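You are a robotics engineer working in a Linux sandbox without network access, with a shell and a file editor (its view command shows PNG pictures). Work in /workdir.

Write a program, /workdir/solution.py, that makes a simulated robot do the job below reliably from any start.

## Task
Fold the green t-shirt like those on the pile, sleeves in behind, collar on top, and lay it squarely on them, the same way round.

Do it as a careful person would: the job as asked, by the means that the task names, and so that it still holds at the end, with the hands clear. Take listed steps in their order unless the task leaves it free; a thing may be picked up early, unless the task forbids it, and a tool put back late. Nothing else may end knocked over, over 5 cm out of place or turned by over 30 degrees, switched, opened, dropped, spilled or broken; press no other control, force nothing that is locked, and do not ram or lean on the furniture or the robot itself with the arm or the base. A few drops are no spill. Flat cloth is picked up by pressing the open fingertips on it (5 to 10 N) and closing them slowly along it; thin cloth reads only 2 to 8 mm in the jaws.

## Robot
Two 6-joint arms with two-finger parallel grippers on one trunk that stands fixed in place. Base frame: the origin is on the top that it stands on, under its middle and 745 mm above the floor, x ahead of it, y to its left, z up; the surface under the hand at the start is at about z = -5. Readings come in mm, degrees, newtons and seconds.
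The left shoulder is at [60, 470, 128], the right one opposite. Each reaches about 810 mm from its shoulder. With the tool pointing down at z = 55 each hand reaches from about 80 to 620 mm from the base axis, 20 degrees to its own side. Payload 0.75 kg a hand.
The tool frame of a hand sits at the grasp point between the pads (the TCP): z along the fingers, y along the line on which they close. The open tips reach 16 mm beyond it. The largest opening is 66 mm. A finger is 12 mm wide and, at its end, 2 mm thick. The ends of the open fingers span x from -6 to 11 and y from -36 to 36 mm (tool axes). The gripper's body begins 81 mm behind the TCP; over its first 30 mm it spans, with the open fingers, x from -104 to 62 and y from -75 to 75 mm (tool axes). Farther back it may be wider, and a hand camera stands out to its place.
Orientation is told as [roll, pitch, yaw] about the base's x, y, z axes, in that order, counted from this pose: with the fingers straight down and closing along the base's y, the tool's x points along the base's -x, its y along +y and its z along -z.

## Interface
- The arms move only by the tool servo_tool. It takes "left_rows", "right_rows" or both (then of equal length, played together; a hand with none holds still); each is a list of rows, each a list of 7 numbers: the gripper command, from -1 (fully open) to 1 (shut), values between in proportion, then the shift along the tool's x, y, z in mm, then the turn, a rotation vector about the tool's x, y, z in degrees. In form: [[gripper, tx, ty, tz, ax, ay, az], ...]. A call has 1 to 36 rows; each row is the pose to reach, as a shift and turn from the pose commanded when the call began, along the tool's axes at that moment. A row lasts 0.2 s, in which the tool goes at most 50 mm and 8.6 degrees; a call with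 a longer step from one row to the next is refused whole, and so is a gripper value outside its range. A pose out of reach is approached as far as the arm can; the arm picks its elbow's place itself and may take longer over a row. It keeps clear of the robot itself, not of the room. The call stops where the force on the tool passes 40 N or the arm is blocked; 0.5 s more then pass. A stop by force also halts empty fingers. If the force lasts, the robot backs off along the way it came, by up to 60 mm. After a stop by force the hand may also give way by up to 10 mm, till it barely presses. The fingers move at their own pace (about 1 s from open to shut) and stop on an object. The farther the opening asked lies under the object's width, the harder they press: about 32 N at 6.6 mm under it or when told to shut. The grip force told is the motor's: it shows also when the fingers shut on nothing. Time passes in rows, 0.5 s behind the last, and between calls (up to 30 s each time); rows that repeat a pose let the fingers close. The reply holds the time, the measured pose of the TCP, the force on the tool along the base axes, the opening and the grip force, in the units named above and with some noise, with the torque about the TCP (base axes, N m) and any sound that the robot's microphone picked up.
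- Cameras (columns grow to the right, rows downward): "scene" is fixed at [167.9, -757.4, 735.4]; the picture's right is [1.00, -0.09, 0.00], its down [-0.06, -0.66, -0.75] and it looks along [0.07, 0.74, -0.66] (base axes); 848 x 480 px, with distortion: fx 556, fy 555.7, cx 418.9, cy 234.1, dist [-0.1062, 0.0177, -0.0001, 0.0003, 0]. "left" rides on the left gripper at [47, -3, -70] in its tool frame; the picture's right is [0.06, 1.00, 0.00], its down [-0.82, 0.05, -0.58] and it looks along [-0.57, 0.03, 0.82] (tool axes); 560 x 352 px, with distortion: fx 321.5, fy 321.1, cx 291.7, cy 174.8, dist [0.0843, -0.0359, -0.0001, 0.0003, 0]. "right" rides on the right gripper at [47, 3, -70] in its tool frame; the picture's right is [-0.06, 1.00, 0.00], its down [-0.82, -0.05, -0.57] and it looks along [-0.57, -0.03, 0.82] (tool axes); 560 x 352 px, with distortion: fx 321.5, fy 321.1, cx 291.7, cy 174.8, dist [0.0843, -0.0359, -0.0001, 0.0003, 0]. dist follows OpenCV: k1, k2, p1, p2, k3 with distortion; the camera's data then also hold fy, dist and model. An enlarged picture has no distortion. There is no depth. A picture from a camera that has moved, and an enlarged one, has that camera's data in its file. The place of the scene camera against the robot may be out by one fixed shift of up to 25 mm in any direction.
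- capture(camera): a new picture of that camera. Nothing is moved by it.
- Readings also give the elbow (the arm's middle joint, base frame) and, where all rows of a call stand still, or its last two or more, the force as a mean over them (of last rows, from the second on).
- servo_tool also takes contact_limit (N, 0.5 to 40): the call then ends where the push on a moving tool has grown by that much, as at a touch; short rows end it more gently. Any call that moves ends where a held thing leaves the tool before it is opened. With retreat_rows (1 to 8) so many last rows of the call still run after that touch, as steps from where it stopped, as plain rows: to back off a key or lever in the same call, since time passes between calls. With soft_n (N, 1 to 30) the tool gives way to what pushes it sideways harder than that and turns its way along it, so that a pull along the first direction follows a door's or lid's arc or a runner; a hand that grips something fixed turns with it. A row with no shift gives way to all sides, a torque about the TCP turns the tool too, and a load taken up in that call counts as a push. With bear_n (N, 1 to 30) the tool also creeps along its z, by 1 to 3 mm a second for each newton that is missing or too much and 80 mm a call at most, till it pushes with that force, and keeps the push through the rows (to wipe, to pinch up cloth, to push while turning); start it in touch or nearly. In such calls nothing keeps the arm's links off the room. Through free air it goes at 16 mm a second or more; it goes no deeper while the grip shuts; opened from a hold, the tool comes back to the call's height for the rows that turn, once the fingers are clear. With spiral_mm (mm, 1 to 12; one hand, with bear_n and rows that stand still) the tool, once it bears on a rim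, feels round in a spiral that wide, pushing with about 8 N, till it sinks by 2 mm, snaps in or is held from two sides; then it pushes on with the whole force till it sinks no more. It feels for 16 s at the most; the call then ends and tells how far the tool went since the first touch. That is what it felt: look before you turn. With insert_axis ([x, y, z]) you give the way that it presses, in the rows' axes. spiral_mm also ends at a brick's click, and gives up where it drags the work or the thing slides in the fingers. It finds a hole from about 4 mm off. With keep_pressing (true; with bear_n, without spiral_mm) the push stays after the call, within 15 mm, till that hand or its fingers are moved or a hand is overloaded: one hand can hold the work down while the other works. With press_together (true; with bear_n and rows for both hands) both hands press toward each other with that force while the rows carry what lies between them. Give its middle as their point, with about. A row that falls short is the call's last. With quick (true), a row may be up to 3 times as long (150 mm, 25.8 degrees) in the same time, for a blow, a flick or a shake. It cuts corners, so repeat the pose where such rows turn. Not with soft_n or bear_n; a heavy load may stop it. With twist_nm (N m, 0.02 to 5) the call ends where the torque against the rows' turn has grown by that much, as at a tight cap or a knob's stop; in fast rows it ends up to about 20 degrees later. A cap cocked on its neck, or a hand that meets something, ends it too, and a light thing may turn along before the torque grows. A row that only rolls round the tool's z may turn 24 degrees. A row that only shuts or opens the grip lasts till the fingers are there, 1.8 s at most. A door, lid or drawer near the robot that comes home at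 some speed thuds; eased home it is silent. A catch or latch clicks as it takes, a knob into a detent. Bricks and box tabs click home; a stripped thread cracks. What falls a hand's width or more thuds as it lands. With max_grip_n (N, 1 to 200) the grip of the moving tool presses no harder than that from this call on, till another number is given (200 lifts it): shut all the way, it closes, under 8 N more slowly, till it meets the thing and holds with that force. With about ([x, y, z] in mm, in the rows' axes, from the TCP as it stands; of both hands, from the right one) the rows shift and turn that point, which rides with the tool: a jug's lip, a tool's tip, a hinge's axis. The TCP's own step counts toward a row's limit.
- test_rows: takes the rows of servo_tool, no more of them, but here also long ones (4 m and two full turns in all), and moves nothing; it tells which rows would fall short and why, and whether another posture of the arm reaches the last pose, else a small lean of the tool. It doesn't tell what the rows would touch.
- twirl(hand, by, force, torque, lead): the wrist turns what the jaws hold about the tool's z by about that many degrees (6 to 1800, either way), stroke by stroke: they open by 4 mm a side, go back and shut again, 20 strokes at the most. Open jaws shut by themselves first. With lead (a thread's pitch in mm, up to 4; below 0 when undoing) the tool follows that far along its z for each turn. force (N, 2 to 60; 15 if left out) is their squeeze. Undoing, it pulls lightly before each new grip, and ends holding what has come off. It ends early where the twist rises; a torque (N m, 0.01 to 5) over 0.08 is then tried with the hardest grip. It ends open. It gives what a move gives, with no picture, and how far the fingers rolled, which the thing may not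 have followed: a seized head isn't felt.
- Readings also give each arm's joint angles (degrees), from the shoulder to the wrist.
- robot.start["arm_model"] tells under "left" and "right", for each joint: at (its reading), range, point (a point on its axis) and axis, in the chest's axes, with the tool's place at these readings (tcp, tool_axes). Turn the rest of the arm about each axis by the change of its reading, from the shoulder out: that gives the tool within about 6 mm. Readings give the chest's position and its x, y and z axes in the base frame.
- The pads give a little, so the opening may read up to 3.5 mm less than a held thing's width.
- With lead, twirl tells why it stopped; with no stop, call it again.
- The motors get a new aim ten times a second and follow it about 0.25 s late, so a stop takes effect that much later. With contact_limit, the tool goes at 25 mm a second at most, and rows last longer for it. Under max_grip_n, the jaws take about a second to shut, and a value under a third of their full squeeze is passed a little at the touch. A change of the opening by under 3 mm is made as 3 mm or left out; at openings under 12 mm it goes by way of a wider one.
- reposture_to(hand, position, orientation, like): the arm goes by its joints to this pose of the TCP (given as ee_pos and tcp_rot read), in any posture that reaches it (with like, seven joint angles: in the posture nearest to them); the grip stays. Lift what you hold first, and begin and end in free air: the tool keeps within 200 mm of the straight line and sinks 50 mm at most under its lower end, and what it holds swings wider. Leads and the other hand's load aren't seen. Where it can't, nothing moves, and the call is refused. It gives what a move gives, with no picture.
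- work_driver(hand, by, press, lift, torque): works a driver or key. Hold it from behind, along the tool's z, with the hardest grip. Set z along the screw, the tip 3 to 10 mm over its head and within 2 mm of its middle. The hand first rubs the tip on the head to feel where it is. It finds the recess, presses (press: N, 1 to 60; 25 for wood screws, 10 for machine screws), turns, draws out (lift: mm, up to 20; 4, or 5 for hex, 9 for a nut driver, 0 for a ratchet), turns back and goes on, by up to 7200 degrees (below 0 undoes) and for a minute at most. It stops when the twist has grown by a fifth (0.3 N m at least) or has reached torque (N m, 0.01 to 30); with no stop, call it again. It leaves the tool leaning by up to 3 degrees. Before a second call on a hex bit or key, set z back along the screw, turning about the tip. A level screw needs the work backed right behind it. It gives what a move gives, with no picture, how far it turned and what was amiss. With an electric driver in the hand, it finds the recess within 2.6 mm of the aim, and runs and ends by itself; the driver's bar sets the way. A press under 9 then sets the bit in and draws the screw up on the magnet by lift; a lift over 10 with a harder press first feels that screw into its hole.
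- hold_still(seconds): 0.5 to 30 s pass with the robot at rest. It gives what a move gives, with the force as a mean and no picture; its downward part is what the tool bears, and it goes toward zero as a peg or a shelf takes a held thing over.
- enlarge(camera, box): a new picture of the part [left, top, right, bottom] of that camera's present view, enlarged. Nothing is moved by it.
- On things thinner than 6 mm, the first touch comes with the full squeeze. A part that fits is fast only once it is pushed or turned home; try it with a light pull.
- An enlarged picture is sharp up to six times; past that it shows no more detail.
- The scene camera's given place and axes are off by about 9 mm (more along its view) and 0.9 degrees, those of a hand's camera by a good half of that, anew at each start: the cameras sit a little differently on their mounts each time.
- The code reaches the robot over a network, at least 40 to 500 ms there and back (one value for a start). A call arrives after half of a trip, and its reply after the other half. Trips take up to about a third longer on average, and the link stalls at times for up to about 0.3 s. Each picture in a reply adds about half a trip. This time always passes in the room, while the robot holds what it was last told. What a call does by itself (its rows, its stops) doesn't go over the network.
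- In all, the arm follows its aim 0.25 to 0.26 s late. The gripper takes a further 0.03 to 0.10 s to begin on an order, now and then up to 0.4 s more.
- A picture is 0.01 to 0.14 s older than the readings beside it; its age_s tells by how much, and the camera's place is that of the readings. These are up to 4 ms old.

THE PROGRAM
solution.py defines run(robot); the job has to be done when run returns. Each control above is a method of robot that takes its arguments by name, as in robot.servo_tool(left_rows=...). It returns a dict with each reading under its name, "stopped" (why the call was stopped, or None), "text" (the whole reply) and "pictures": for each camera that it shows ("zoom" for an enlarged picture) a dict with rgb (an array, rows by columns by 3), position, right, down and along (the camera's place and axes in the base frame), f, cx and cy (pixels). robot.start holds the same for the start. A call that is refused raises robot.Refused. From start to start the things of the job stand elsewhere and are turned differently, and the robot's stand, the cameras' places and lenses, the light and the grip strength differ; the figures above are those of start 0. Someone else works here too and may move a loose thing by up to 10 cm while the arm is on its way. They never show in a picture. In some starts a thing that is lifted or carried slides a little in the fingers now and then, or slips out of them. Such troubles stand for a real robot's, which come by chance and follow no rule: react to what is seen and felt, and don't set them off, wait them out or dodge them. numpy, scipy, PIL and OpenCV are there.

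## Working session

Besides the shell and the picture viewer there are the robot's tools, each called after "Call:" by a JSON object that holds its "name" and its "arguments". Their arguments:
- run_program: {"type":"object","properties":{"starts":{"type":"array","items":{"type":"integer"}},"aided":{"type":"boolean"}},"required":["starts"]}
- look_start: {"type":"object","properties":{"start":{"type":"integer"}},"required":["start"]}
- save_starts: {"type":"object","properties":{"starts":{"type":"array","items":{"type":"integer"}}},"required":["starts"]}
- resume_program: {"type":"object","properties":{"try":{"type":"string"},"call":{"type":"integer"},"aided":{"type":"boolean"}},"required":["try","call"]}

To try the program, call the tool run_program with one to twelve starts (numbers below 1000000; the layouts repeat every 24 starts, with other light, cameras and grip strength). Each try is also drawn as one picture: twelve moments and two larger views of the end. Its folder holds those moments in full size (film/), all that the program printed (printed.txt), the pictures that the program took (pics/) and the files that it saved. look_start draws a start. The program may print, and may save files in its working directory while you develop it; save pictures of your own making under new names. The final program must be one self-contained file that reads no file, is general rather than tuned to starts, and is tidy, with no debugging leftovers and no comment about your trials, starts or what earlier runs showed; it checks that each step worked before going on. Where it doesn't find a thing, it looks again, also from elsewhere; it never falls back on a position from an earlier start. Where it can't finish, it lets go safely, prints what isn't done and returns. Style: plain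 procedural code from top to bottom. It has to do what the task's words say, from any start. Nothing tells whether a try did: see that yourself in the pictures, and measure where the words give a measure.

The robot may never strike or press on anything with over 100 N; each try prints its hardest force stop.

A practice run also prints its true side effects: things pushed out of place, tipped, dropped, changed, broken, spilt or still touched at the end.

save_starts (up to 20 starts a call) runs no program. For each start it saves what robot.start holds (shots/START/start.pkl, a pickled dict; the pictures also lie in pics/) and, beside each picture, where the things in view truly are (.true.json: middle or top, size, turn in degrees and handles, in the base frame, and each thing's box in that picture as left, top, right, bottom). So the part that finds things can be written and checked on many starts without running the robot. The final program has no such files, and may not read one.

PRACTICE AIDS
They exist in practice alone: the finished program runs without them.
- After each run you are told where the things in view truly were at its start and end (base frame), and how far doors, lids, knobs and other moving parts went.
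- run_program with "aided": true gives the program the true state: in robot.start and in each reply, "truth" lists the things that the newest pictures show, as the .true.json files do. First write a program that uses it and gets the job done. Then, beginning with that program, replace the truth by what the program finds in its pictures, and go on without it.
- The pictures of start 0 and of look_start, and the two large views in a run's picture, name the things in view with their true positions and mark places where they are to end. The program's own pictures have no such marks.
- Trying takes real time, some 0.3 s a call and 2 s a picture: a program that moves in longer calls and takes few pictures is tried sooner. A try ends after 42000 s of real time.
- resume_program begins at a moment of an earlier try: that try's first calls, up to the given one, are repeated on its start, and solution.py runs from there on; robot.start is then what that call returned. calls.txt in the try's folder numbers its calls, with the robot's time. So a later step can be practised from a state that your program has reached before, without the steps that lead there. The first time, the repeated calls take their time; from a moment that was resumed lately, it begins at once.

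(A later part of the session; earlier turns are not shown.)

```bash
cd /workdir && cat src/f_carry.py src/h_spread.py
```

```text
# ---------------------------------------------------------------- pinching and carrying
# A pose is [x, y, height, line, lean x, lean y]: where the fingertips are over the table, the bearing of the
# line on which they close, and by how many degrees the fingers point away from straight down.

TIP = np.array([2.5, 0.0, 16.0])
UP = np.array([0, 0, 1.0, 0, 0, 0])
HOVER = 70.0
LEANS = np.array([(0, 0)] + [lean * heading(way) for lean in (10, 20, 30, 40, 55, 70, 85) for way in range(0, 360, 30)])


def posture(hand, pose):
    axes = rot_by([pose[5], -pose[4], 0]) @ rot_z(pose[3] - 90) @ DOWN
    return solve(hand, above(pose, pose[2]) - axes @ TIP, axes)


def is_clear(hand, poses):
    postures = [posture(hand, pose) for pose in poses]
    return (all(q is not None for q in postures) and np.abs(np.diff(postures, axis=0)).max(initial=0) < 60
            and all(clearance(hand, q) > 8 for q in postures))


def give(hand, pose):
    """How far below the table the hand has to aim to press on it with a few newtons."""
    return norm(pose[:2] - SHOULDER[hand][:2]) / 115


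def grasp_at(place, line, slack=45, opening=40, height=0, lean=(0, 0)):
    """A pinch along a line, give or take some degrees, with the fingers leaning as nearly as they can as asked."""
    return {"place": place, "line": line, "slack": slack, "opening": opening, "height": height, "lean": np.array(lean)}


def pinch_poses(hand, grasp):
    """The few best poses in which a hand can do a pinch."""
    if hand not in grasp:
        poses = []
        for turn, lean, flip in itertools.product(range(-grasp["slack"], grasp["slack"] + 1, 15), range(-40, 41, 10), (0, 180)):
            line = grasp["line"] + turn + flip
            pose = np.r_[grasp["place"], grasp["height"] + arm[hand]["touch"] + abs(lean) / 7, line, lean * heading(line + 90)]
            poses.append((round(1.3 * abs(turn) + norm(pose[4:] - grasp["lean"])), pose))
        grasp[hand] = list(itertools.islice((pose for _, pose in sorted(poses, key=lambda choice: choice[0])
                                             if is_clear(hand, [pose - give(hand, pose) * UP, pose + HOVER * UP])), 3))
    return grasp[hand]


def poses_along(hand, pose, stops):
    """Poses for stops, or None. The hand keeps its lean against the cloth as far as its reach allows.

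    A stop is (x, y, height, turn since the pinch), and may end with a lean to add.
    """
    poses = [pose]
    for stop in stops:
        line = pose[3] + stop[3]
        wanted = placed(pose[4:], stop[4:] or 0, stop[3])
        last = seen_from(placed(poses[-1][4:], 0, line - poses[-1][3]), wanted, line)
        for change in LEANS[np.argsort(norm(LEANS * [1, 1.5]) + 0.5 * norm(LEANS - last))]:
            goal = np.r_[stop[:3], line, placed(change, wanted, line)]
            if is_clear(hand, [goal]) and is_clear(hand, np.linspace(poses[-1], goal, 7)):
                poses.append(goal)
                break
        else:
            return None
    return poses


def rows_through(poses, paces):
    """Postures, one a row, that take the hands through their poses together, or None."""
    rows = {hand: [] for hand in poses}
    for i, pace in enumerate(paces):
        changes = [way[i + 1] - way[i] for way in poses.values()]
        count = int(max(max(norm(change[:3]) / pace, norm(change[3:]) / (0.2 * pace + 2)) for change in changes)) + 1
        for hand, way in poses.items():
            rows[hand] += [posture(hand, pose) for pose in np.linspace(way[i], way[i + 1], count + 1)[1:]]
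    if any(q is None for way in rows.values() for q in way):
        return None
    if len(rows) == 2 and any(gap(arm_balls("left", a), arm_balls("right", b)) < 8
                              for a, b in zip(rows["left"], rows["right"])):
        return None
    return rows


def passes_mast(poses):
    """Whether cloth that hangs from the hands, and between them, gets past the mast on their way."""
    ways = [np.vstack([np.linspace(a, b, 8) for a, b in zip(way[1:], way[2:])]) for way in poses.values()]
    cloth = np.linspace(ways[0], ways[-1], 12).reshape(-1, 1, 6)
    lower = MAST_BALLS[:, 2] < cloth[..., 2]
    return not np.any(lower & (norm(cloth[..., :2] - MAST_BALLS[:, :2]) < MAST_BALLS[:, 3] + 15))


def twist_in(way):
    """By how much, at most, a hand's lean against the cloth changes on its way."""
    return max(norm(seen_from(pose[4:], 0, pose[3]) - seen_from(way[0][4:], 0, way[0][3])) for pose in way[:-1])


def plan_carry(grasps, stops, paces):
    """How the hands pinch and carry cloth through stops, at so many mm a row to each. None if they cannot."""
    choices = []
    for hand, grasp in grasps.items():
        x, y, height, *rest = stops[hand][-1]
        ways = (poses_along(hand, pose, stops[hand] + [(x, y, height + HOVER, *rest)]) for pose in pinch_poses(hand, grasp))
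        choices.append(sorted(filter(None, ways), key=lambda way: round(twist_in(way) / 15)))
        if not choices[-1]:
            return None
    for ways in itertools.product(*choices):
        poses = dict(zip(grasps, ways))
        legs = {"carry": (poses, paces), "away": ({hand: way[-2:] for hand, way in poses.items()}, (40,)),
                "down": ({hand: [way[0] + rise * UP for rise in (HOVER, HOVER, 9, -give(hand, way[0]))]
                          for hand, way in poses.items()}, (40, 31, 8))}
        plan = passes_mast(poses) and {name: rows_through(*leg) for name, leg in legs.items()}
        if plan and all(plan.values()):
            return dict(plan, grasps=grasps, poses=poses, twist=max(map(twist_in, ways)))
    return None


def play(rows, opening, **options):
    return drive({hand: [(q, opening) for q in way] for hand, way in rows.items()}, **options)


def let_go(hands):
    """Open the fingers where they are, rise and draw the arms in."""
    play({hand: [arm[hand]["q"]] for hand in hands}, OPEN)
    for hand in hands:
        tcp, axes = tool_pose(hand, arm[hand]["q"])
        q = solve(hand, tcp + [0, 0, 40] - 30 * axes[:, 2], axes)
        if q is not None and tcp[2] < world["table"] + 100:
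            play({hand: joint_steps(arm[hand]["q"], q)}, OPEN)
        tuck(hand)


def tip_height(hand):
    tcp, axes = tool_pose(hand, true_joints(hand))
    return (tcp + axes @ TIP)[2] - world["table"]


def pinch(plan, opening):
    """Set the open fingertips down on the cloth, press with a few newtons and shut them. True if all hold cloth."""
    drive({hand: [(q, opening) for q in way[1:]] for hand, way in plan["down"].items()})
    for press in (1.0, -0.5):
        rows = {}
        for hand, way in plan["poses"].items():
            q = posture(hand, way[0] + UP * (tip_height(hand) - press * give(hand, way[0]) - way[0][2]))
            rows[hand] = [(arm[hand]["q"] if q is None else q, width) for width in (reading(hand, "width").clip(0, OPEN), SHUT)]
        if drive(rows):
            for hand, way in plan["poses"].items():
                arm[hand]["touch"] += np.clip((tip_height(hand) - way[0][2]) / 2, -3, 1.5)
            return all(reading(hand, "width") > 0.6 for hand in rows)
    return False


def carry_out(plan):
    """Pinch, carry and let go. True if the cloth stayed in the fingers all the way."""
    hands = list(plan["grasps"])
    opening = max(grasp["opening"] for grasp in plan["grasps"].values())
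    log("PLAN", *[f"{h[0]} {w[0]} -> {w[-2]}" for h, w in plan["poses"].items()])  #DBG
    if len(hands) == 1:
        tuck(OTHER[hands[0]])
    done = (all(go_to(hand, plan["down"][hand][0], opening, make_room=hand == hands[0]) for hand in hands)
            and pinch(plan, opening) and play(plan["carry"], SHUT, quick=True)
            and all(reading(hand, "width") > 0.3 for hand in hands))
    if done and drive({hand: [(q, 26) for q in [arm[hand]["q"]] + way] for hand, way in plan["away"].items()}, quick=True):
        for hand in hands:
            tuck(hand)
    else:
        let_go(hands)
    return done


# ---------------------------------------------------------------- spreading the shirt out

def ease(hand, points):
    """Zero where a hand reaches the table at ease, and ever less the more it has to stretch or draw in."""
    distance = norm(points - SHOULDER[hand][:2])
    return -np.maximum(0, np.maximum(distance - 590, 2 * (260 - distance))) ** 2 / 300


def either_way(first, second):
    return [dict(zip(hands, np.array([first, second]))) for hands in (HANDS, HANDS[::-1])]


def sites(shape, reach):
    """Scores, places and angles at which a shape fits on the table and is in reach, the best first."""
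    footprint = np.vstack([rim_of(shape, 60), rim_of((shape + shape.mean(axis=0)) / 2, 90)])
    room = np.minimum(depth_in(world["top"] & ~pile_cells(5)), 50)
    lattice = GRID[::10, ::10][world["top"][::10, ::10]]
    found = []
    for angle in range(0, 360, 10):
        fit = at(room, lattice[:, None] + placed(footprint, 0, angle))
        score = fit.mean(axis=1) + 0.6 * fit.min(axis=1) + reach(lambda point: lattice + placed(point, 0, angle))
        found.append(np.c_[score, lattice, np.full(len(lattice), angle)])
    found = np.vstack(found)
    for _ in range(50):
        score, *origin, angle = found[found[:, 0].argmax()]
        if score > -40:
            yield score, np.array(origin), angle
        found = found[(norm(found[:, 1:3] - origin) > 35) | (np.abs(wrap(found[:, 3] - angle)) > 15)]


def edge_grasp(shirt, point, inset=15, line=None):
    """A pinch just inside a point of the shirt's outline, along a line or else inward."""
    cloth = GRID[shirt["mask"]]
    inward = unit(cloth[norm(cloth - point) < 45].mean(axis=0) - point)
    return grasp_at(point + inset * inward, bearing(inward) if line is None else line, 90)


def corner_near(shirt, place, outward, within=45):
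    """The point of the outline, near a place, that reaches farthest in a direction."""
    outline = shirt["outline"]
    distances = norm(outline - place)
    return outline[np.argmax(outline @ unit(outward) - 0.3 * distances - 5 * np.maximum(distances - within, 0))]


def hang_by_one(shirt, corner):
    """A plan to lift the shirt by one place till it hangs free, and to trail it out on the table."""
    length = 500
    grasp = edge_grasp(shirt, corner)
    shape = np.array([(0, 20), (-420, 105), (-length, 90), (-length, -90), (-420, -105), (0, -20)])
    for hand in sorted(HANDS, key=lambda hand: norm(corner - SHOULDER[hand][:2])):
        if not pinch_poses(hand, grasp):
            continue
        for _, end, angle in sites(shape, lambda put: ease(hand, put((0, 0))) + ease(hand, put((-length, 0)))
                                   + ease(OTHER[hand], put((30 - length, 0)))):
            begin = placed((-length - 10, 0), end, angle)
            turn = wrap(angle - bearing(corner - grasp["place"]))
            stops = [(*grasp["place"], 60, 0), (*(0.6 * grasp["place"] + 0.4 * begin), 330, 0.4 * turn),
                     (*begin, length + 30, turn), (*begin, length + 30, turn), (*begin, length + 20, turn),
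                     (*(begin + end) / 2, length / 2 + 20, turn), (*end, 12, turn)]
            plan = plan_carry({hand: grasp}, {hand: stops}, (35, 80, 80, 40, 40, 50, 50))
            if plan:
                return dict(plan, trail=angle, middle=(begin + end) / 2)
    return None


def trailing(depth, drag=30):
    """The way (ahead, height) of hands that lay out hanging cloth of some depth behind them."""
    return [(-depth - drag, depth + 25), (-(depth + drag) / 2, depth / 2 + 15), (0, 12)]


def lay_at(grasps, ends, angle, way, pace):
    """A plan for both hands to lift cloth and to follow a way, which leads along a bearing to two places."""
    places = np.array([grasp["place"] for grasp in grasps.values()])
    turn = wrap(bearing(ends[1] - ends[0]) - bearing(places[1] - places[0]))
    begins, top, middle = ends + way[0][0] * heading(angle), way[0][1] + 15, places.mean(axis=0)
    swung = [placed(places - middle, middle + share * (begins.mean(axis=0) - middle), share * turn) for share in (0.2, 0.6)]
    stops = {hand: [(*places[i], 60, 0), (*swung[0][i], 0.8 * top, 0.2 * turn), (*swung[1][i], top, 0.6 * turn),
                    (*begins[i], top, turn), (*begins[i], top, turn)]
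             + [(*(ends[i] + ahead * heading(angle)), height, turn) for ahead, height in way] for i, hand in enumerate(grasps)}
    return plan_carry(grasps, stops, [35, 1.4 * pace, 1.4 * pace, pace, 40, 8] + [pace] * (len(way) - 1))


def hang_by_two(grasps, width, shape, way, later, sides=(1, -1), pace=50):
    """A plan to lift the shirt by two places, stretch it between them and lay it out on the table along a way.

    The shape that it takes lies behind the grasps (x below zero), which end at y = +-width / 2. Later lists choices
    of places, given likewise, for the hands' next pinch; one should come to lie in reach. A side of -1 mirrors it all.
    """
    rear = min(ahead for ahead, _ in way)
    options = []
    for hands, side in itertools.product((HANDS, HANDS[::-1]), sides):
        ends = np.array([(0, side * width / 2), (0, -side * width / 2)])

        def reach(put):
            now = sum(ease(hand, put(end)) + ease(hand, put(end + (rear, 0))) for hand, end in zip(hands, ends))
            return now + 2 * np.max([sum(ease(hand, put(place * [1, side])) for hand, place in choice.items())
                                     for choice in later], axis=0)

        if all(pinch_poses(hand, grasp) for hand, grasp in zip(hands, grasps)):
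            across = bearing(grasps[0]["place"] - grasps[1]["place"]) - 90 * side
            options += [(*site, hands, ends) for site in sites(shape * [1, side], reach) if abs(wrap(site[2] - across)) < 135]
    for score, origin, angle, hands, ends in sorted(options, key=lambda option: -option[0])[:50]:
        plan = lay_at(dict(zip(hands, grasps)), placed(ends, origin, angle), angle, way, pace)
        if plan:
            return dict(plan, middle=origin + shape[:, 0].mean() * heading(angle), score=score)
    return None


def stretch_out(shirt, trail):
    """A plan for a shirt that has been trailed out along a bearing: take it by both ends, or else by the far one."""
    outline = shirt["outline"]
    held = outline[np.argmax(outline @ heading(trail))]
    far = outline[np.argmax(norm(outline - held))]
    log("LENGTH", norm(far - held))  #DBG
    grasps = [edge_grasp(shirt, end) for end in (held, far)]
    width = norm(grasps[0]["place"] - grasps[1]["place"])
    shape = np.array([(0, width / 2), (-290, width / 4), (-290, -width / 4), (0, -width / 2)])
    return (width > 410 and hang_by_two(grasps, width, shape, trailing(280), either_way((-200, 100), (-200, -100)))
            or hang_by_one(shirt, far))


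def lay_flat(shirt, lie, pair, turn_over):
    """A plan to lay the shirt flat by two neighbouring points of its pattern, if both lie open."""
    layers, places = layers_of(lie), on_table(pair, lie)
    for point, place in zip(pair, places):
        if sum(inside(layer, place)[0] > -12 for layer in layers) > 1 and abs(point @ heading(lie[3]) - lie[4]) > 50:
            return None
    line, shoulders = bearing(places[0] - places[1]), pair[0, 0] > SEAM[0]
    grasps = [edge_grasp(shirt, corner_near(shirt, place, (0, 0)), 12, line) if shoulders else
              edge_grasp(shirt, corner_near(shirt, place, place - shirt["middle"]), 16, line) for place in places]
    along = unit(pair[0] - pair[1])
    out = np.array([along[1], -along[0]])
    side = np.sign((pair[0] - EGGS) @ out)

    def local(points):
        return (points - pair.mean(axis=0)) @ np.c_[side * out, along]

    shape = local(BODY if pair[0, 0] == pair[1, 0] else PATTERN)
    later = [choice for y in (-80, 80) for choice in either_way(*local([(10, y), (395, y)]))]
    return hang_by_two(grasps, norm(pair[0] - pair[1]) - (10 if shoulders else 28), shape,
                       trailing(-shape[:, 0].min() - 15), later, [-side if turn_over else side])


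def ways_to_flatten(shirt, lie):
    """Plans to lay the shirt flat, face up if that can be done."""
    face_up = lies_face_up(shirt, lie)
    shoulder = (NECK + SEAM) / 2
    neck_shows = at(shirt["outside"], on_table(np.array([NECK, NECK * MIRROR]), lie)).max() < 12
    pairs = [((shoulder, shoulder * MIRROR), 60 if neck_shows else -60), ((HEM, HEM * MIRROR), HEMS_BONUS),
             ((HEM, SLEEVE_TIP), 0), ((HEM * MIRROR, SLEEVE_TIP * MIRROR), 0)]
    for turn_over in (not face_up, face_up):
        plans = [(lay_flat(shirt, lie, np.array(pair), turn_over), merit) for pair, merit in pairs]
        log("OPTIONS up", face_up, "over", turn_over, {m: p and round(p["score"]) for p, m in plans})  #DBG
        for plan, _ in sorted((item for item in plans if item[0]), key=lambda item: -item[0]["score"] - item[1]):
            DBG["name"] = {60: "shoulders", -60: "badshoulders", HEMS_BONUS: "hems", 0: "side"}[_]  #DBG
            yield plan


def ways_to_shake_out(shirt):
    """Plans to hang the shirt from one of the places that stick out most."""
    corners = cv2.approxPolyDP(cv2.convexHull(shirt["outline"].astype(np.float32)), 8, True)[:, 0]
    for corner in sorted(corners, key=lambda corner: DICE.uniform(0, 25) - norm(corner - shirt["middle"])):
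        yield hang_by_one(shirt, corner)
```

```bash
cd /workdir && cat src/g_shirt.py src/i_fold.py
```

```text
# ---------------------------------------------------------------- seeing the shirt

def look_at(place, shift=(0, 0), height=500):
    """A list with a picture from over a place, by whichever hand gets there."""
    for hand in sorted(HANDS, key=lambda hand: norm(place - SHOULDER[hand][:2])):
        tuck(OTHER[hand])
        pictures = look_from(hand, above(place + shift, height), above(place), np.copysign(150, arm[hand]["q"][5]))
        if pictures:
            return pictures
    return []


def outline_of(mask):
    contours = cv2.findContours(mask.astype(np.uint8), cv2.RETR_EXTERNAL, cv2.CHAIN_APPROX_NONE)[0]
    return max(contours, key=len)[:, 0, ::-1] * CELL - EXTENT


def cloth_pixels(picture):
    """One where a picture shows green cloth or its print, zero elsewhere, and a half where it is too dark to tell."""
    green = ndimage.binary_fill_holes(greenness(picture["rgb"]) > 0.15)
    light = cv2.GaussianBlur(picture["rgb"][..., 0], (0, 0), 0.8)
    return np.maximum(green, 0.49 * (light < 0.25 * np.percentile(light, 90))).astype(np.float32)


def from_above(pictures, height):
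    """Cloth and colours on a level, each cell as it shows from most nearly overhead, and how often it shows."""
    total, weights, count = 0, 1e-12, 0
    for picture in pictures:
        if height not in picture:
            layers, shown = on_map(picture, np.dstack([cloth_pixels(picture), picture["rgb"]]), above(GRID, height))
            eye = camera_pose(picture)[0]
            picture[height] = layers, (shown / (1 + (norm(GRID - eye[:2]) / (0.2 * eye[2])) ** 2) ** 4).astype(np.float32)
        layers, weight = picture[height]
        total, weights, count = total + layers * weight[..., None], weights + weight, count + (weight > 0)
    layers = total / weights[..., None]
    return layers[..., 0] > 0.5, layers[..., 1:], count


def print_pose(printed, colours):
    """The middle of the three eggs on the shirt and the way to its collar, or None if they do not all show."""
    depth, eggs = cv2.GaussianBlur(distance_to(~printed), (0, 0), 2), []
    for _ in range(3):
        if depth.max() < 6:
            return None
        distance = norm(GRID - GRID.reshape(-1, 2)[depth.argmax()])
        egg = printed & (distance < 20)
        red, _, blue = colours[egg].mean(axis=0)
        eggs.append((blue / red, *GRID[egg].mean(axis=0)))
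        depth[distance < 28] = 0
    orange, white, blue = np.array(sorted(eggs))[:, 1:]
    if 60 < norm(blue - orange) < 100 and norm(orange + blue - 2 * white) < 22:
        return white, bearing(blue - orange) + 90
    return None


def shirt_in(pictures):
    """The shirt on the table as some pictures show it, or None, and how many of them show each cell."""
    cloth, colours, count = from_above(pictures, 4)
    mask = without_specks(cloth & world["top"] & ~pile_cells(8), 3)
    mask = ndimage.binary_fill_holes(~without_specks(~largest_part(mask), 5))
    if mask.sum() * CELL ** 2 < 12000:
        return None, count
    inner = distance_to(~mask) > 6
    printed = inner & (colours[..., 0] > 1.45 * np.median(colours[inner, 0]))
    return {"mask": mask, "outline": outline_of(mask), "middle": GRID[mask].mean(axis=0), "outside": distance_to(mask),
            "area": mask.sum() * CELL ** 2, "print": GRID[printed], "eggs": print_pose(printed, colours), "light": colours[..., 1]}, count


def see_shirt(near):
    """Look at the shirt from several places, till all of its outline has shown twice."""
    pictures, target, shirt = [], near, None
    for k in range(9):
        pictures += look_at(target, 70 * heading(137 * k), 520 - 40 * (k % 3))
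        if not pictures:
            continue
        shirt, count = shirt_in(pictures)
        missing = world["top"] & ((shirt["outside"] < 12) & (count < 2) if shirt else (norm(GRID) < 650) & (count == 0))
        if shirt and k >= 2 and missing.sum() * CELL ** 2 < 300 * (k - 1):
            break
        target = GRID[largest_part(missing)].mean(axis=0) if missing.any() else shirt["middle"] if shirt else near
    if shirt is None:
        raise Trouble("the shirt is not to be seen on the table")
    save_state("shirt", shirt=dict(shirt, pictures=pictures, outside=None, light=None))  #DBG
    return shirt


# ---------------------------------------------------------------- the shirt's pattern
# In the pattern x runs from the hem to the collar. A fold is (bearing, distance): what lies beyond that line is
# turned over. A lie is [x, y, angle] of the pattern on the table, followed by its folds.

HEM, ARMPIT, CUFF, SLEEVE_TIP, SEAM, NECK, COLLAR = HALF_PATTERN = np.array(
    [[0, 158], [243, 158], [234, 197], [315, 237], [378, 147], [411, 67], [426, 52]], float)
MIRROR = np.array([1, -1])
PATTERN = np.vstack([HALF_PATTERN, [417, 0], HALF_PATTERN[::-1] * MIRROR])
BODY = PATTERN[np.abs(PATTERN[:, 1]) <= HEM[1]]
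EGGS = np.array([263.0, 0.0])
PRINT = EGGS + ([[x, y] for x in (-15, 0, 15) for y in (-41, 0, 41)] + [[50, y] for y in (-55, -20, 20, 55)])
BEND = 14.0  # the length of cloth that a fold takes up


def turned_over(points, fold):
    out = heading(fold[0])
    beyond = np.maximum(points @ out - fold[1], 0)[..., None]
    return points - (2 * beyond - np.minimum(beyond, BEND)) * out


def on_table(points, lie):
    """Where points of the pattern have got to."""
    for fold in lie[3:].reshape(-1, 2):
        points = turned_over(points, fold)
    return placed(points, lie[:2], lie[2])


def cut(polygon, beyond):
    """The part of a polygon in which a linear measure, given at its corners, is above zero."""
    corners = []
    for i in range(len(polygon)):
        if (beyond[i - 1] > 0) != (beyond[i] > 0):
            corners.append(polygon[i] + (polygon[i - 1] - polygon[i]) * beyond[i] / (beyond[i] - beyond[i - 1]))
        if beyond[i] > 0:
            corners.append(polygon[i])
    return np.reshape(corners, (-1, 2))


def layers_of(lie, pattern=PATTERN):
    """The flat pieces between the folds, as polygons on the table."""
    layers = [pattern]
    for fold in lie[3:].reshape(-1, 2):
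        pieces = [cut(layer, side * (layer @ heading(fold[0]) - fold[1] - bend))
                  for side, bend in ((-1, 0), (1, BEND)) for layer in layers]
        layers = [turned_over(piece, fold) for piece in pieces if len(piece)]
    return [placed(layer, lie[:2], lie[2]).astype(np.float32) for layer in layers]


def inside(polygon, points):
    return np.array([cv2.pointPolygonTest(polygon, point, True) for point in np.reshape(points, (-1, 2)).tolist()])


def rim_of(polygon, step):
    return np.vstack([np.linspace(a, b, int(norm(b - a) / step) + 1, endpoint=False)
                      for a, b in zip(polygon, np.roll(polygon, -1, axis=0))])


def refined(shirt, lie, sleeves=1.0):
    """The lie near a given one that fits the shirt's outline best, and by how much it misses on average.

    Cloth that is missing from the sleeves counts with the weight given.
    """
    outline, rim = shirt["outline"][::len(shirt["outline"]) // 90], rim_of(PATTERN, 35)
    weights = np.where(np.abs(rim[:, 1]) > HEM[1], sleeves, 1.0)

    def misfit(x):
        whole, body = (np.max([inside(layer, outline) for layer in layers_of(x, part)], axis=0) for part in (PATTERN, BODY))
        beyond = ndimage.map_coordinates(shirt["outside"], (on_table(rim, x).T + EXTENT) / CELL, float, order=1)
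        return np.r_[sleeves * whole + (1 - sleeves) * np.clip(0, body, whole), weights * beyond, 0.01 * (x - lie)]

    fit = least_squares(lambda x: misfit(lie + x - 1000), np.full(len(lie), 1000.0), diff_step=2e-4, loss="soft_l1",
                        f_scale=4, max_nfev=25, ftol=1e-3)
    return lie + fit.x - 1000, np.abs(fit.fun[:-len(lie)]).sum() / len(outline)


def profile(points, middle):
    """How far points reach from a middle in 72 directions."""
    return ((points - middle) @ np.array([heading(angle) for angle in range(0, 360, 5)]).T).max(axis=0)


def fit_one_fold(shirt):
    """The lie with one fold that explains the shirt's outline best, and by how much it misses."""
    def middle(points):
        moments = cv2.moments(cv2.convexHull(points.astype(np.float32)))
        return np.array([moments["m10"], moments["m01"]]) / moments["m00"]

    seen, guesses = profile(shirt["outline"], middle(shirt["outline"])), []
    for angle, depth in itertools.product(range(0, 360, 10), range(0, 260, 25)):
        fold = [angle, (PATTERN @ heading(angle)).max() - depth]
        corners = np.vstack(layers_of(np.r_[0, 0, 0, fold]))
        own = profile(corners, middle(corners))
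        errors = [norm(np.roll(own, k) - seen) for k in range(72)]
        turn = 5 * np.argmin(errors)
        guesses.append((min(errors), np.r_[placed(-middle(corners), middle(shirt["outline"]), turn), turn, fold]))
    tried = []
    for _, lie in sorted(guesses, key=lambda guess: guess[0]):
        if len(tried) < 14 and all(np.abs(wrap(lie[2:4] - other[2:4])).max() > 22 for other in tried):
            tried.append(lie)
    return min((refined(shirt, lie) for lie in tried), key=lambda fit: fit[1])


def recognise(shirt):
    """The lie, flat or with one fold, that explains what is seen, or None."""
    if shirt["area"] > 108000:
        if shirt["eggs"]:
            return np.r_[placed(-EGGS, *shirt["eggs"]), shirt["eggs"][1]]
        lie, miss = min((refined(shirt, np.r_[placed((-215, 0), shirt["middle"], turn), turn], 0.1)
                         for turn in range(0, 360, 45)), key=lambda fit: fit[1])
        log("FIT flat", lie, miss)  #DBG
        if miss < 14:
            return lie
    if shirt["area"] > 78000:
        lie, miss = fit_one_fold(shirt)
        log("FIT", lie, miss)  #DBG
        if miss < 11:
            return lie
    return None


def lies_face_up(shirt, lie):
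    """Whether the front is uppermost in the part of the shirt that is not turned over."""
    spots = on_table(PRINT, lie)
    shows = np.array([(norm(shirt["print"] - spot) < 20).sum() > 12 for spot in spots])
    layers = layers_of(lie)
    if len(layers) == 1:
        return shows.mean() > 0.3
    light = np.log(shirt["light"] + 5).astype(np.float32)
    creases = cv2.dilate(cv2.morphologyEx(light, cv2.MORPH_BLACKHAT, np.ones((7, 7))), np.ones((11, 11)))
    turned = PRINT @ heading(lie[3]) > lie[4]
    scores = {}
    for top in (0, 1):
        rim = rim_of(layers[top], 8)
        rim = rim[inside(layers[1 - top], rim) > 20]
        open_to_view = (turned == top) | (inside(layers[top], spots) < 0)
        for up in (False, True):
            expected = open_to_view & (turned != up)
            scores[up, top] = (10 * np.median(at(creases, rim)) if len(rim) else 0) - (expected != shows).sum()
    log("face", scores)  #DBG
    return max(scores, key=scores.get)[0]


# ---------------------------------------------------------------- folding

SIDE_FOLD = 78.0  # from the shirt's middle line to the pinches; the fold itself comes to lie a little farther out
TOP_LENGTH = 230.0  # from the points of the collar to the last fold


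def extent(shirt, origin, angle, y=0.0, band=8.0):
    """From where to where the shirt reaches along a line that runs at y beside an axis."""
    local = seen_from(GRID[shirt["mask"]], origin, angle)
    along = local[np.abs(local[:, 1] - y) <= band, 0]
    return np.array([along.min(), along.max()]) if len(along) else np.zeros(2)


def sides_at(shirt, origin, angle, x):
    """From where to where the shirt reaches across an axis."""
    return extent(shirt, origin, angle + 90, -x)


def box(rear, front, half_width):
    return np.array([(front, half_width), (rear, half_width), (rear, -half_width), (front, -half_width)])


def pile_hand():
    return min(HANDS, key=lambda hand: norm(world["pile"][0] - SHOULDER[hand][:2]))


def fold_sides(shirt):
    """A plan to fold both sides behind a shirt that lies flat and face up.

    The hands lift it by the line of one fold, so that this side falls behind. They lay down the other sleeve and
    side, then go back over them with the front.
    """
    origin, angle = shirt["eggs"]
    hem = sides_at(shirt, origin, angle, -200)
    angle -= np.degrees(hem.mean() / 200) * (0.8 if np.ptp(hem) > 295 else 0.3)
    way = [(EDGE + 115, 325), (EDGE, 222), (EDGE - 50, 174), (EDGE / 2 - 25, 96), (0, 14)]
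    plans = []
    for side in (1, -1):
        bottom, top = extent(shirt, origin, angle, side * SIDE_FOLD, 4)
        log("CHORD", side, bottom, top, hem)  #DBG
        if bottom < -215 and top > 132 and (side * hem).max() > 125:
            grasps = [grasp_at(placed((x, side * SIDE_FOLD), origin, angle), angle + 90) for x in (bottom + 16, top - 16)]
            plans.append(hang_by_two(grasps, top - bottom - 36, box(-175, 20, 220), way,
                                     either_way((-10, 15), (-150, 15)), [side], 35))
    return max(filter(None, plans), key=lambda plan: plan["score"], default=None)


def measure(shirt):
    """The middle line of a shirt whose sides are folded in, with its ends and its width. None if it is not neat."""
    if not shirt["eggs"] or shirt["area"] > 95000:
        return None
    origin, angle = shirt["eggs"]
    bottom, top = extent(shirt, origin, angle, 0, 70)
    places = np.linspace(max(bottom + 25, -190), 115, 12)
    edges = np.array([sides_at(shirt, origin, angle, x) for x in places])
    slope, offset = np.polyfit(places, edges.mean(axis=1), 1)
    widths = np.ptp(edges, axis=1)
    log("MEASURE", round(bottom), round(top), "offset", np.array([offset, offset + 150 * slope]), widths.round())  #DBG
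    if top < 150 or max(abs(offset), abs(offset + 150 * slope)) > 22 or np.abs(widths - 185).max() > 32:
        return None
    return {"origin": placed((0, offset), origin, angle), "angle": angle + np.degrees(slope), "bottom": bottom, "top": top,
            "width": np.median(widths)}


def fold_in_half(shirt, strip):
    """A plan to lift the strip by the line of its last fold and to lay it down with the collar's half on top."""
    origin, angle, x = strip["origin"], strip["angle"], strip["top"] - TOP_LENGTH
    ys = sides_at(shirt, origin, angle, x) + (24, -24)
    grasps = [grasp_at(placed((x, y), origin, angle), angle, 15, HALF_OPEN, 2, placed((0, -30 * np.sign(y)), 0, angle)) for y in ys]
    depth = TOP_LENGTH - 0.4 * HALF_OPEN
    way = [(-depth - 20, depth + 20), (-depth / 2 - 10, depth / 2 + 15), (0, 18)]
    for hands in (HANDS, HANDS[::-1]) if DIRECT else ():
        ends = placed([(PILE_SIZE[0] / 2 - depth, y) for y in ys], *world["pile"])
        plan = lay_at(dict(zip(hands, grasps)), ends, world["pile"][1] + 180, np.add(way, (0, PILE_HEIGHT)), 30)
        if plan and plan["twist"] < 45:
            return dict(plan, middle=world["pile"][0], on_pile=True)
    return hang_by_two(grasps, np.ptp(ys), box(-depth - 10, 30, 100), way, [{pile_hand(): np.zeros(2)}], [1], 30)


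def onto_pile(packet, height=0):
    """A plan to lift the folded shirt by the middle of its fold and to trail it onto the pile."""
    origin, angle = world["pile"]
    grasp = grasp_at(placed((packet["bottom"] + 20, 0), packet["origin"], packet["angle"]), packet["angle"], 15, 56, height + 4)
    depth = packet["top"] - packet["bottom"] - 20
    rear = (20 - depth) / 2
    begin, end = placed([(rear + depth + 15, 0), (rear, 0)], origin, angle)
    top = depth + PILE_HEIGHT + 35
    least = wrap(angle - packet["angle"])
    plans = []
    for hand, turn in itertools.product(HANDS, (least, least - 360 * np.sign(least))):
        tilt = TILT * heading(angle)
        stops = [(*placed((PEEL * 30, 0), grasp["place"], packet["angle"]), height + 50, 0),
                 (*placed((PEEL * depth, 0), grasp["place"], packet["angle"]), top, 0), (*begin, top, turn), (*begin, top, turn),
                 (*begin, top - 20, turn), (*(begin + end) / 2, PILE_HEIGHT + 15 + depth / 2, turn, *tilt / 2),
                 (*end, PILE_HEIGHT + 18, turn, *tilt)]
        plans.append(plan_carry({hand: grasp}, {hand: stops}, (25, 35, 35, 20, 8, 30, 30)))
    plan = min(filter(None, plans), key=lambda plan: plan["twist"] + len(plan["carry"][next(iter(plan["carry"]))]) / 2, default=None)
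    return plan and dict(plan, middle=origin, on_pile=True)
```

```bash
cd /workdir && cat dev/mock.py dev/sub.py dev/ld.py dev/sum.sh dev/last.py dev/dbg.py
```

```text
# dry run of solution.py on a mock robot: python3 dev/mock.py RUNDIR [lie x,y,angle]
import sys, importlib.util, numpy as np, cv2, pickle, gzip, glob, time
from scipy.spatial.transform import Rotation
spec=importlib.util.spec_from_file_location('S','/workdir/solution.py'); S=importlib.util.module_from_spec(spec); spec.loader.exec_module(S)
class Mock:
    class Refused(Exception): pass
    def __init__(s,d):
        s.d=d; st=pickle.load(gzip.open(sorted(glob.glob(f'/workdir/runs/{d}/state_*.pkz'))[0])); s.st=st
        s.q={h:S.TUCKED.copy() for h in S.HANDS}; s.w={h:66. for h in S.HANDS}; s.t=0
        s.p=pickle.load(open(f'/workdir/runs/{d}/p001.pkl','rb')); s.held={}
        g=np.stack(np.meshgrid(np.arange(0,427,3.),np.arange(-240,241,3.)),-1).reshape(-1,2); s.uv=g[S.inside(S.PATTERN.astype(np.float32),g)>=0]
        s.ink=np.min([S.norm((s.uv-(263,y))*[.75,1]) for y in (-41,0,41)],0)<16
        s.start=s.reply()
    def lay(s,lie,up=False): s.xy=S.on_table(s.uv,np.array(lie,float)); s.up=np.full(len(s.uv),up); s.z=np.zeros(len(s.uv))
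    def reply(s):
        r=dict(stopped=None,text='',time_s=s.t,pictures={})
        for h in S.HANDS:
            m=-S.SIDE[h]; r[h+'_joint angles']=np.insert(s.q[h]*[m,1,1,m,1,m],2,0).tolist(); r[h+'_width']=s.w[h]; r[h+'_wrist_force']=[0,0,0]; r[h+'_gripper_force']=30*(s.w[h]<5)
        return r
    def ik(s,h,tcp,axes):
        f=S.arm[h]['fix']; R=S.JOINT_RANGE; S.arm[h]['fix']=0*f; S.JOINT_RANGE=R+[-12,12]; q=S.solve(h,tcp+S.SHOULDER[h],axes); S.arm[h]['fix']=f; S.JOINT_RANGE=R; assert q is not None; return q
    def reposture_to(s,hand,position,orientation,like): return s.reply()
    def tip(s,h): t,a=S.tool_pose(h,s.q[h]+S.arm[h]['fix'][:6]); return t+a@S.TIP
    def servo_tool(s,quick=False,left_rows=None,right_rows=None,**kw):
        k=3 if quick else 1; rel={}
        for h,rows in (('left',left_rows),('right',right_rows)):
            if not rows: continue
            assert len(rows)<=36; o,f=S.chain(s.q[h]-S.sag(s.q[h]))[2:]; last=np.zeros(7)
            for r in map(np.array,rows):
                if S.norm(r[1:4]-last[1:4])>50*k or S.norm(S.turn_of(S.rot_by(last[4:]).T@S.rot_by(r[4:])))>8.6*k or abs(r[0])>1: raise s.Refused(f'{r} {last}')
                last=r; q=s.ik(h,o+f@r[1:4],f@S.rot_by(r[4:])); s.q[h]=q+S.sag(q); w=(1-r[0])*33
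                if w<1 and h not in s.held and s.w[h]>1 and S.norm(s.xy-s.tip(h)[:2]).min()<10: s.held[h]=[s.tip(h)]
                if h in s.held: s.held[h].append(s.tip(h))
                if w>5 and h in s.held: rel[h]=np.array(s.held.pop(h))
                s.w[h]=3. if h in s.held else w
        s.t+=.5+.2*len(left_rows or right_rows)
        if rel: s.cloth(list(rel.values()))
        return s.reply()
    def cloth(s,ways):
        a=np.array([w[0,:2] for w in ways]); b=np.array([w[-1,:2] for w in ways]); top=max(w[:,2].max() for w in ways)
        if top<45 or top>200:
            if len(ways)==2 and 350<S.norm(a[0]-a[1])<395:
                n=S.unit(a[0]-a[1])[::-1]*[1,-1]; n*=np.sign((a[0]-s.xy.mean(0))@n)
                for o,d in ((n,a[0]@n+10),(-n,168-a[0]@n)): m=s.xy@o>d; s.xy=S.turned_over(s.xy,(S.bearing(o),d)); s.z[m]=-1
            if len(ways)==2 and S.norm(a[0]-a[1])<160:
                n=S.unit(a[0]-a[1])[::-1]*[1,-1]; n*=np.sign((a[0]-s.xy[s.ink].mean(0))@n); m=s.xy@n>a[0]@n; s.xy=S.turned_over(s.xy,(S.bearing(n),a[0]@n))+20*n; s.z[m]=-2
            if len(ways)==2: s.xy=S.placed(s.xy-a.mean(0),b.mean(0),S.bearing(b[1]-b[0])-S.bearing(a[1]-a[0]))
            elif top>200 and S.norm(b[0]-S.world['pile'][0])<150: s.xy=S.placed(s.xy-a[0],b[0],S.world['pile'][1]-S.bearing(s.xy.mean(0)-a[0]))
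            else: s.xy=s.xy+b[0]-a[0]
        else:
            out=S.unit(a.mean(0)-b.mean(0)); d=(s.xy-(a+b).mean(0)/2)@out; m=d>0
            s.xy[m]-=2*d[m,None]*out; s.up[m]^=True; s.z[m]=2*s.z.max()+1-s.z[m]
    def capture(s,camera):
        h=camera; off,mount=s.st['arm'][h]['mount']; t,a=S.chain(s.q[h])[2:]; c=a@mount
        p={k:s.p[k] for k in ('f','fy','cx','cy','dist')}; p.update(position=t+S.SHOULDER[h]+a@off,right=c[:,0],down=c[:,1],along=c[:,2])
        tex=np.full(S.GRID.shape[:2]+(3,),200,np.uint8); i=np.argsort(s.z); ij=((s.xy[i]+S.EXTENT)/S.CELL).astype(int).clip(0,898); col=np.where((s.ink&s.up)[i,None],[220,200,180],[50,110,60])
        for d in ((0,0),(0,1),(1,0),(1,1)): tex[ij[:,0]+d[0],ij[:,1]+d[1]]=col
        px=np.stack(np.meshgrid(np.arange(560.),np.arange(352.)),-1).reshape(-1,2); pp=dict(p,hand=h,joints=s.q[h])
        rgb=S.at(tex,S.back_project(pp,px,3)); w=S.back_project(pp,px,36); l=S.seen_from(w[:,:2],*s.st['world']['pile'])
        rgb[np.all(np.abs(l)<S.PILE_SIZE/2,1)]=(50,110,60)
        for y,c in ((41,(240,150,60)),(0,(230,230,220)),(-41,(150,190,240))): rgb[S.norm((l-(-60,y))*[.75,1])<16]=c
        p['rgb']=rgb.reshape(352,560,3); r=s.reply(); r['pictures']={h:p}; return r
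if __name__=='__main__':
    m=Mock(sys.argv[1]); m.lay(eval(sys.argv[2]),True)
    def survey(robot):
        S.link.update(robot=robot,reply=robot.start); S.world.update(m.st['world']); o=S.world['obstacles']; S.world['obstacles']=o if isinstance(o,dict) else dict(zip(('walls','things','pile'),o+[(S.distance_to(S.pile_cells(0)),48)]))
        for h in S.HANDS: S.arm[h].update(m.st['arm'][h]); S.arm[h].update(q=S.true_joints(h),unsure=True,opening=66)
        return S.see_shirt(m.xy.mean(0))
    S.survey=survey
    for a in sys.argv[3:]: exec(a,S.__dict__)
    t=time.time(); S.run(m); print('real',time.time()-t,'sim',m.t)
def sub(f,a,b):
    f='/workdir/'+f; s=open(f).read(); assert s.count(a)==1,(f,a,s.count(a)); open(f,'w').write(s.replace(a,b))
def setfn(f,name,text):
    import re
    f='/workdir/'+f; s=open(f).read(); m=re.search(r'^def '+name+r'\(.*?(?=^\S|\Z)',s,re.S|re.M); assert m,(f,name)
    open(f,'w').write(s[:m.start()]+(text.strip('\n')+'\n\n\n' if text.strip() else '')+s[m.end():])
import sys; sys.path.insert(0,'/workdir/dev')
import sol
from sol import *
from mont import mont
import gzip, glob
def pic(d,i): return pickle.load(open(f'/workdir/runs/{d}/p{i:03d}.pkl','rb'))
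def state(d,name,k=-1):
    s=pickle.load(gzip.open(sorted(glob.glob(f'/workdir/runs/{d}/state_*_{name}.pkz'))[k]))
    for h in HANDS: arm[h].update(s['arm'][h])
    world.update(s['world'])
    if isinstance(world['obstacles'],list): world['obstacles']=dict(zip(('walls','things','pile'),world['obstacles']))
    return s
def show(ims,cols,w=None,labels=None): cv2.imwrite('/workdir/v/m.png',mont([np.ascontiguousarray(i[...,::-1]) if i.ndim==3 else i for i in ims],cols,w,labels))
def topview(im): return np.ascontiguousarray(im[::-1,::-1])
def ortho(P,mid,half=320,res=1.6,h=5):
    a=np.arange(half,-half,-res); G=above(np.stack(np.meshgrid(a+mid[0],a+mid[1],indexing='ij'),-1),h)
    out=np.zeros(G.shape,np.uint8); best=np.full(G.shape[:2],1e9)
    for p in P:
        im,ok=on_map(p,p['rgb'],G); c=camera_pose(p)[0]; d=np.where(ok,norm(G[...,:2]-c[:2])+3*np.maximum(0,15-cv2.distanceTransform(ok.astype(np.uint8),cv2.DIST_L2,3))*10,2e9); m=d<best; out[m]=im[m]; best[m]=d[m]
    px=lambda p:(int((mid[1]+half-p[1])/res),int((mid[0]+half-p[0])/res))
    return out,px
def tr(s):
    t=[x for x in s['truth'] if x['name']=='green t-shirt']; return t[0] if t else None
def draw_state(d,k,half=320,res=1.6,line=False,name='shirt'):
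    s=state(d,name,k); sh=s['shirt']; im,px=ortho([pic(d,i) for i in sh['pictures']],sh['middle'],half,res)
    if line: cv2.polylines(im,[np.array([px(p) for p in sh['outline']])],True,(255,0,255),1)
    t=tr(s)
    if t:
        for c,p in zip('hHsSn',t['own_corners']+[t['neck']]): cv2.circle(im,px(p),2,(255,0,0),-1); cv2.putText(im,c,px(p),0,0.5,(255,0,0),1)
    return im,px,s
def nstates(d,name='shirt'): return len(glob.glob(f'/workdir/runs/{d}/state_*_{name}.pkz'))
def reshirt(d,k):
    s=state(d,'shirt',k); return shirt_in([pic(d,i) for i in s['shirt']['pictures']])[0]
def draw_lie(im,px,lie):
    for l,c in zip(layers_of(lie),itertools.cycle(((255,255,0),(0,255,255),(255,0,255)))): cv2.polylines(im,[np.array([px(p) for p in l])],True,c,1)
def cached(pat): 
    for f in sorted(glob.glob(f'/workdir/cache/{pat}.pkz')):
        c=pickle.load(gzip.open(f)); m=c['shirt']['middle']; c['shirt']['area']=c['shirt']['mask'].sum()*4; c['px']=lambda p,m=m:(int((m[1]+320-p[1])/1.6),int((m[0]+320-p[0])/1.6)); yield c
def marks(c):
    im=c['im'].copy(); t=c['truth']
    for ch,p in zip('hHsSn',t['own_corners']+[t['neck']] if t else []): cv2.circle(im,c['px'](p),2,(255,0,0),-1); cv2.putText(im,ch,c['px'](p),0,0.5,(255,0,0),1)
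    return im
#!/bin/bash
date; for d in runs/$1_start*; do echo "== ${d#*start}: $(grep -E '^(STEP|RESULT|FIT|OPTIONS|[A-Za-z._]*(Error|Trouble|Refused))' $d/log.txt | sed -E 's/^FIT.*\] ([0-9]+\.[0-9]).*/[\1]/; s/STEP //; s/RESULT True//; s/RESULT False/FAIL/; s/OPTIONS up (.).* over (.)[a-z]* \{.*/u\1o\2/; s/ True//' | tr '\n' ' ' | tr -s ' ')"; done
# last.py RUN starts n cols w half : the last n states of each start
exec(open('/workdir/dev/ld.py').read())
run,starts,n,cols,w,half=sys.argv[1:7]; ims=[];lab=[]
for s in starts.split(','):
    d=f'{run}_start{s}'; N=nstates(d)
    steps=['-']+[l.split()[1] for l in open(f'runs/{d}/log.txt') if l.startswith('STEP')]
    for k in range(N-int(n),N):
        st=state(d,'shirt',k); onp=norm(st['shirt']['middle']-world['pile'][0])<60
        h=int(half)*(0.75 if onp else 1); im,px=ortho([pic(d,i) for i in st['shirt']['pictures']],st['shirt']['middle'],h,2*h/int(w),50 if onp else 8)
        if onp: cv2.polylines(im,[np.array([px(p) for p in placed(np.array([(1,1),(1,-1),(-1,-1),(-1,1)])*PILE_SIZE/2,*world['pile'])])],True,(255,255,0),1)
        t=tr(st) if st['truth'] else None
        for c,p in zip('hHsSn',t['own_corners']+[t['neck']] if t else []): cv2.circle(im,px(p),2,(255,0,0),-1); cv2.putText(im,c,px(p),0,0.4,(255,0,0),1)
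        ims.append(im); lab.append(f'{s}:{k} {steps[k] if k<len(steps) else ""} {t["top_z"]-world["table"] if t else 0:.0f}')
show(ims,int(cols),int(w),lab)
import os, pickle, time, copy
np.set_printoptions(precision=1, suppress=True, linewidth=200)
IN_RUN = "_start" in os.getcwd() or "/runs/" in os.getcwd()
START = int("".join(itertools.takewhile(str.isdigit, os.getcwd().split("start")[-1]))) if IN_RUN else -1
DBG = {"n": 0, "t": time.time(), "calls": 0}
def log(*a):
    if IN_RUN:
        with open("log.txt", "a") as f: print(*a, file=f)
    else: print(*a)
def truth(name="green t-shirt"):
    ts = [x for x in DBG.get("truth") or [] if x["name"] == name]
    return max(ts, key=lambda x: x["centre"][2]) if ts else None
def log_reply(tag, hands):
    r = link["reply"]; now = time.time()
    import sys
    tag = sys._getframe(2).f_code.co_name
    extra = [l for l in r["text"].split("\n") if l and not l.startswith(("time_s", "left_", "right_", "chest", "stops so far", "left joints", "right joints"))]
    for h in hands:
        p = tool_pose(h, arm[h]["q"])[0]; m = tool_pose(h, true_joints(h))[0]
        log(f"  #{DBG['calls']} {tag} t={r['time_s']:.1f} {h[0]} {p} err {m-p} F {r[h+'_wrist_force']} w {r[h+'_width']} g {r[h+'_gripper_force']} real {now-DBG['t']:.0f}")
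        with open("joints.txt", "a") as f: print(DBG["calls"], tag, h, *np.round(np.r_[arm[h]["q"], true_joints(h)], 2), file=f)
    if extra: log("   >>", extra)
    DBG["t"] = now
def log_picture(p):
    DBG["n"] += 1; p["id"] = DBG["n"]; p["truth"] = DBG.get("truth")
    pickle.dump(p, open(f"p{DBG['n']:03d}.pkl", "wb"))
def save_state(name, **extra):
    if not IN_RUN: return
    def slim(v):
        if isinstance(v, dict): return v["id"] if "rgb" in v and "id" in v else {k: slim(x) for k, x in v.items()}
        if isinstance(v, list): return [slim(x) for x in v]
        return v
    import gzip
    pickle.dump(dict(arm=arm, world=world, calls=DBG["calls"], time=link["reply"]["time_s"], truth=DBG.get("truth"), **slim(extra)), gzip.open(f"state_{DBG['calls']:03d}_{name}.pkz", "wb", 1))
    log(f"STATE {name} call {DBG['calls']} t={link['reply']['time_s']} pic {DBG['n']} {time.strftime('%H:%M:%S')}", {k: v for k, v in (truth() or {}).items() if k in ("own_corners", "neck", "lies_open", "top_z")})
class Spy:
    def __init__(self, robot): self._r = robot; DBG["truth"] = robot.start.get("truth")
    def __getattr__(self, k):
        v = getattr(self._r, k)
        if k in ("start", "Refused"): return v
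        def f(**kw):
            DBG["calls"] += 1
            r = v(**kw)
            if r.get("truth"): DBG["truth"] = r["truth"]
            return r
        return f


def guarded(f):
    def run(robot):
        try: f(Spy(robot))
        except Exception:
            import traceback; log("CRASH", traceback.format_exc())
    return run
```

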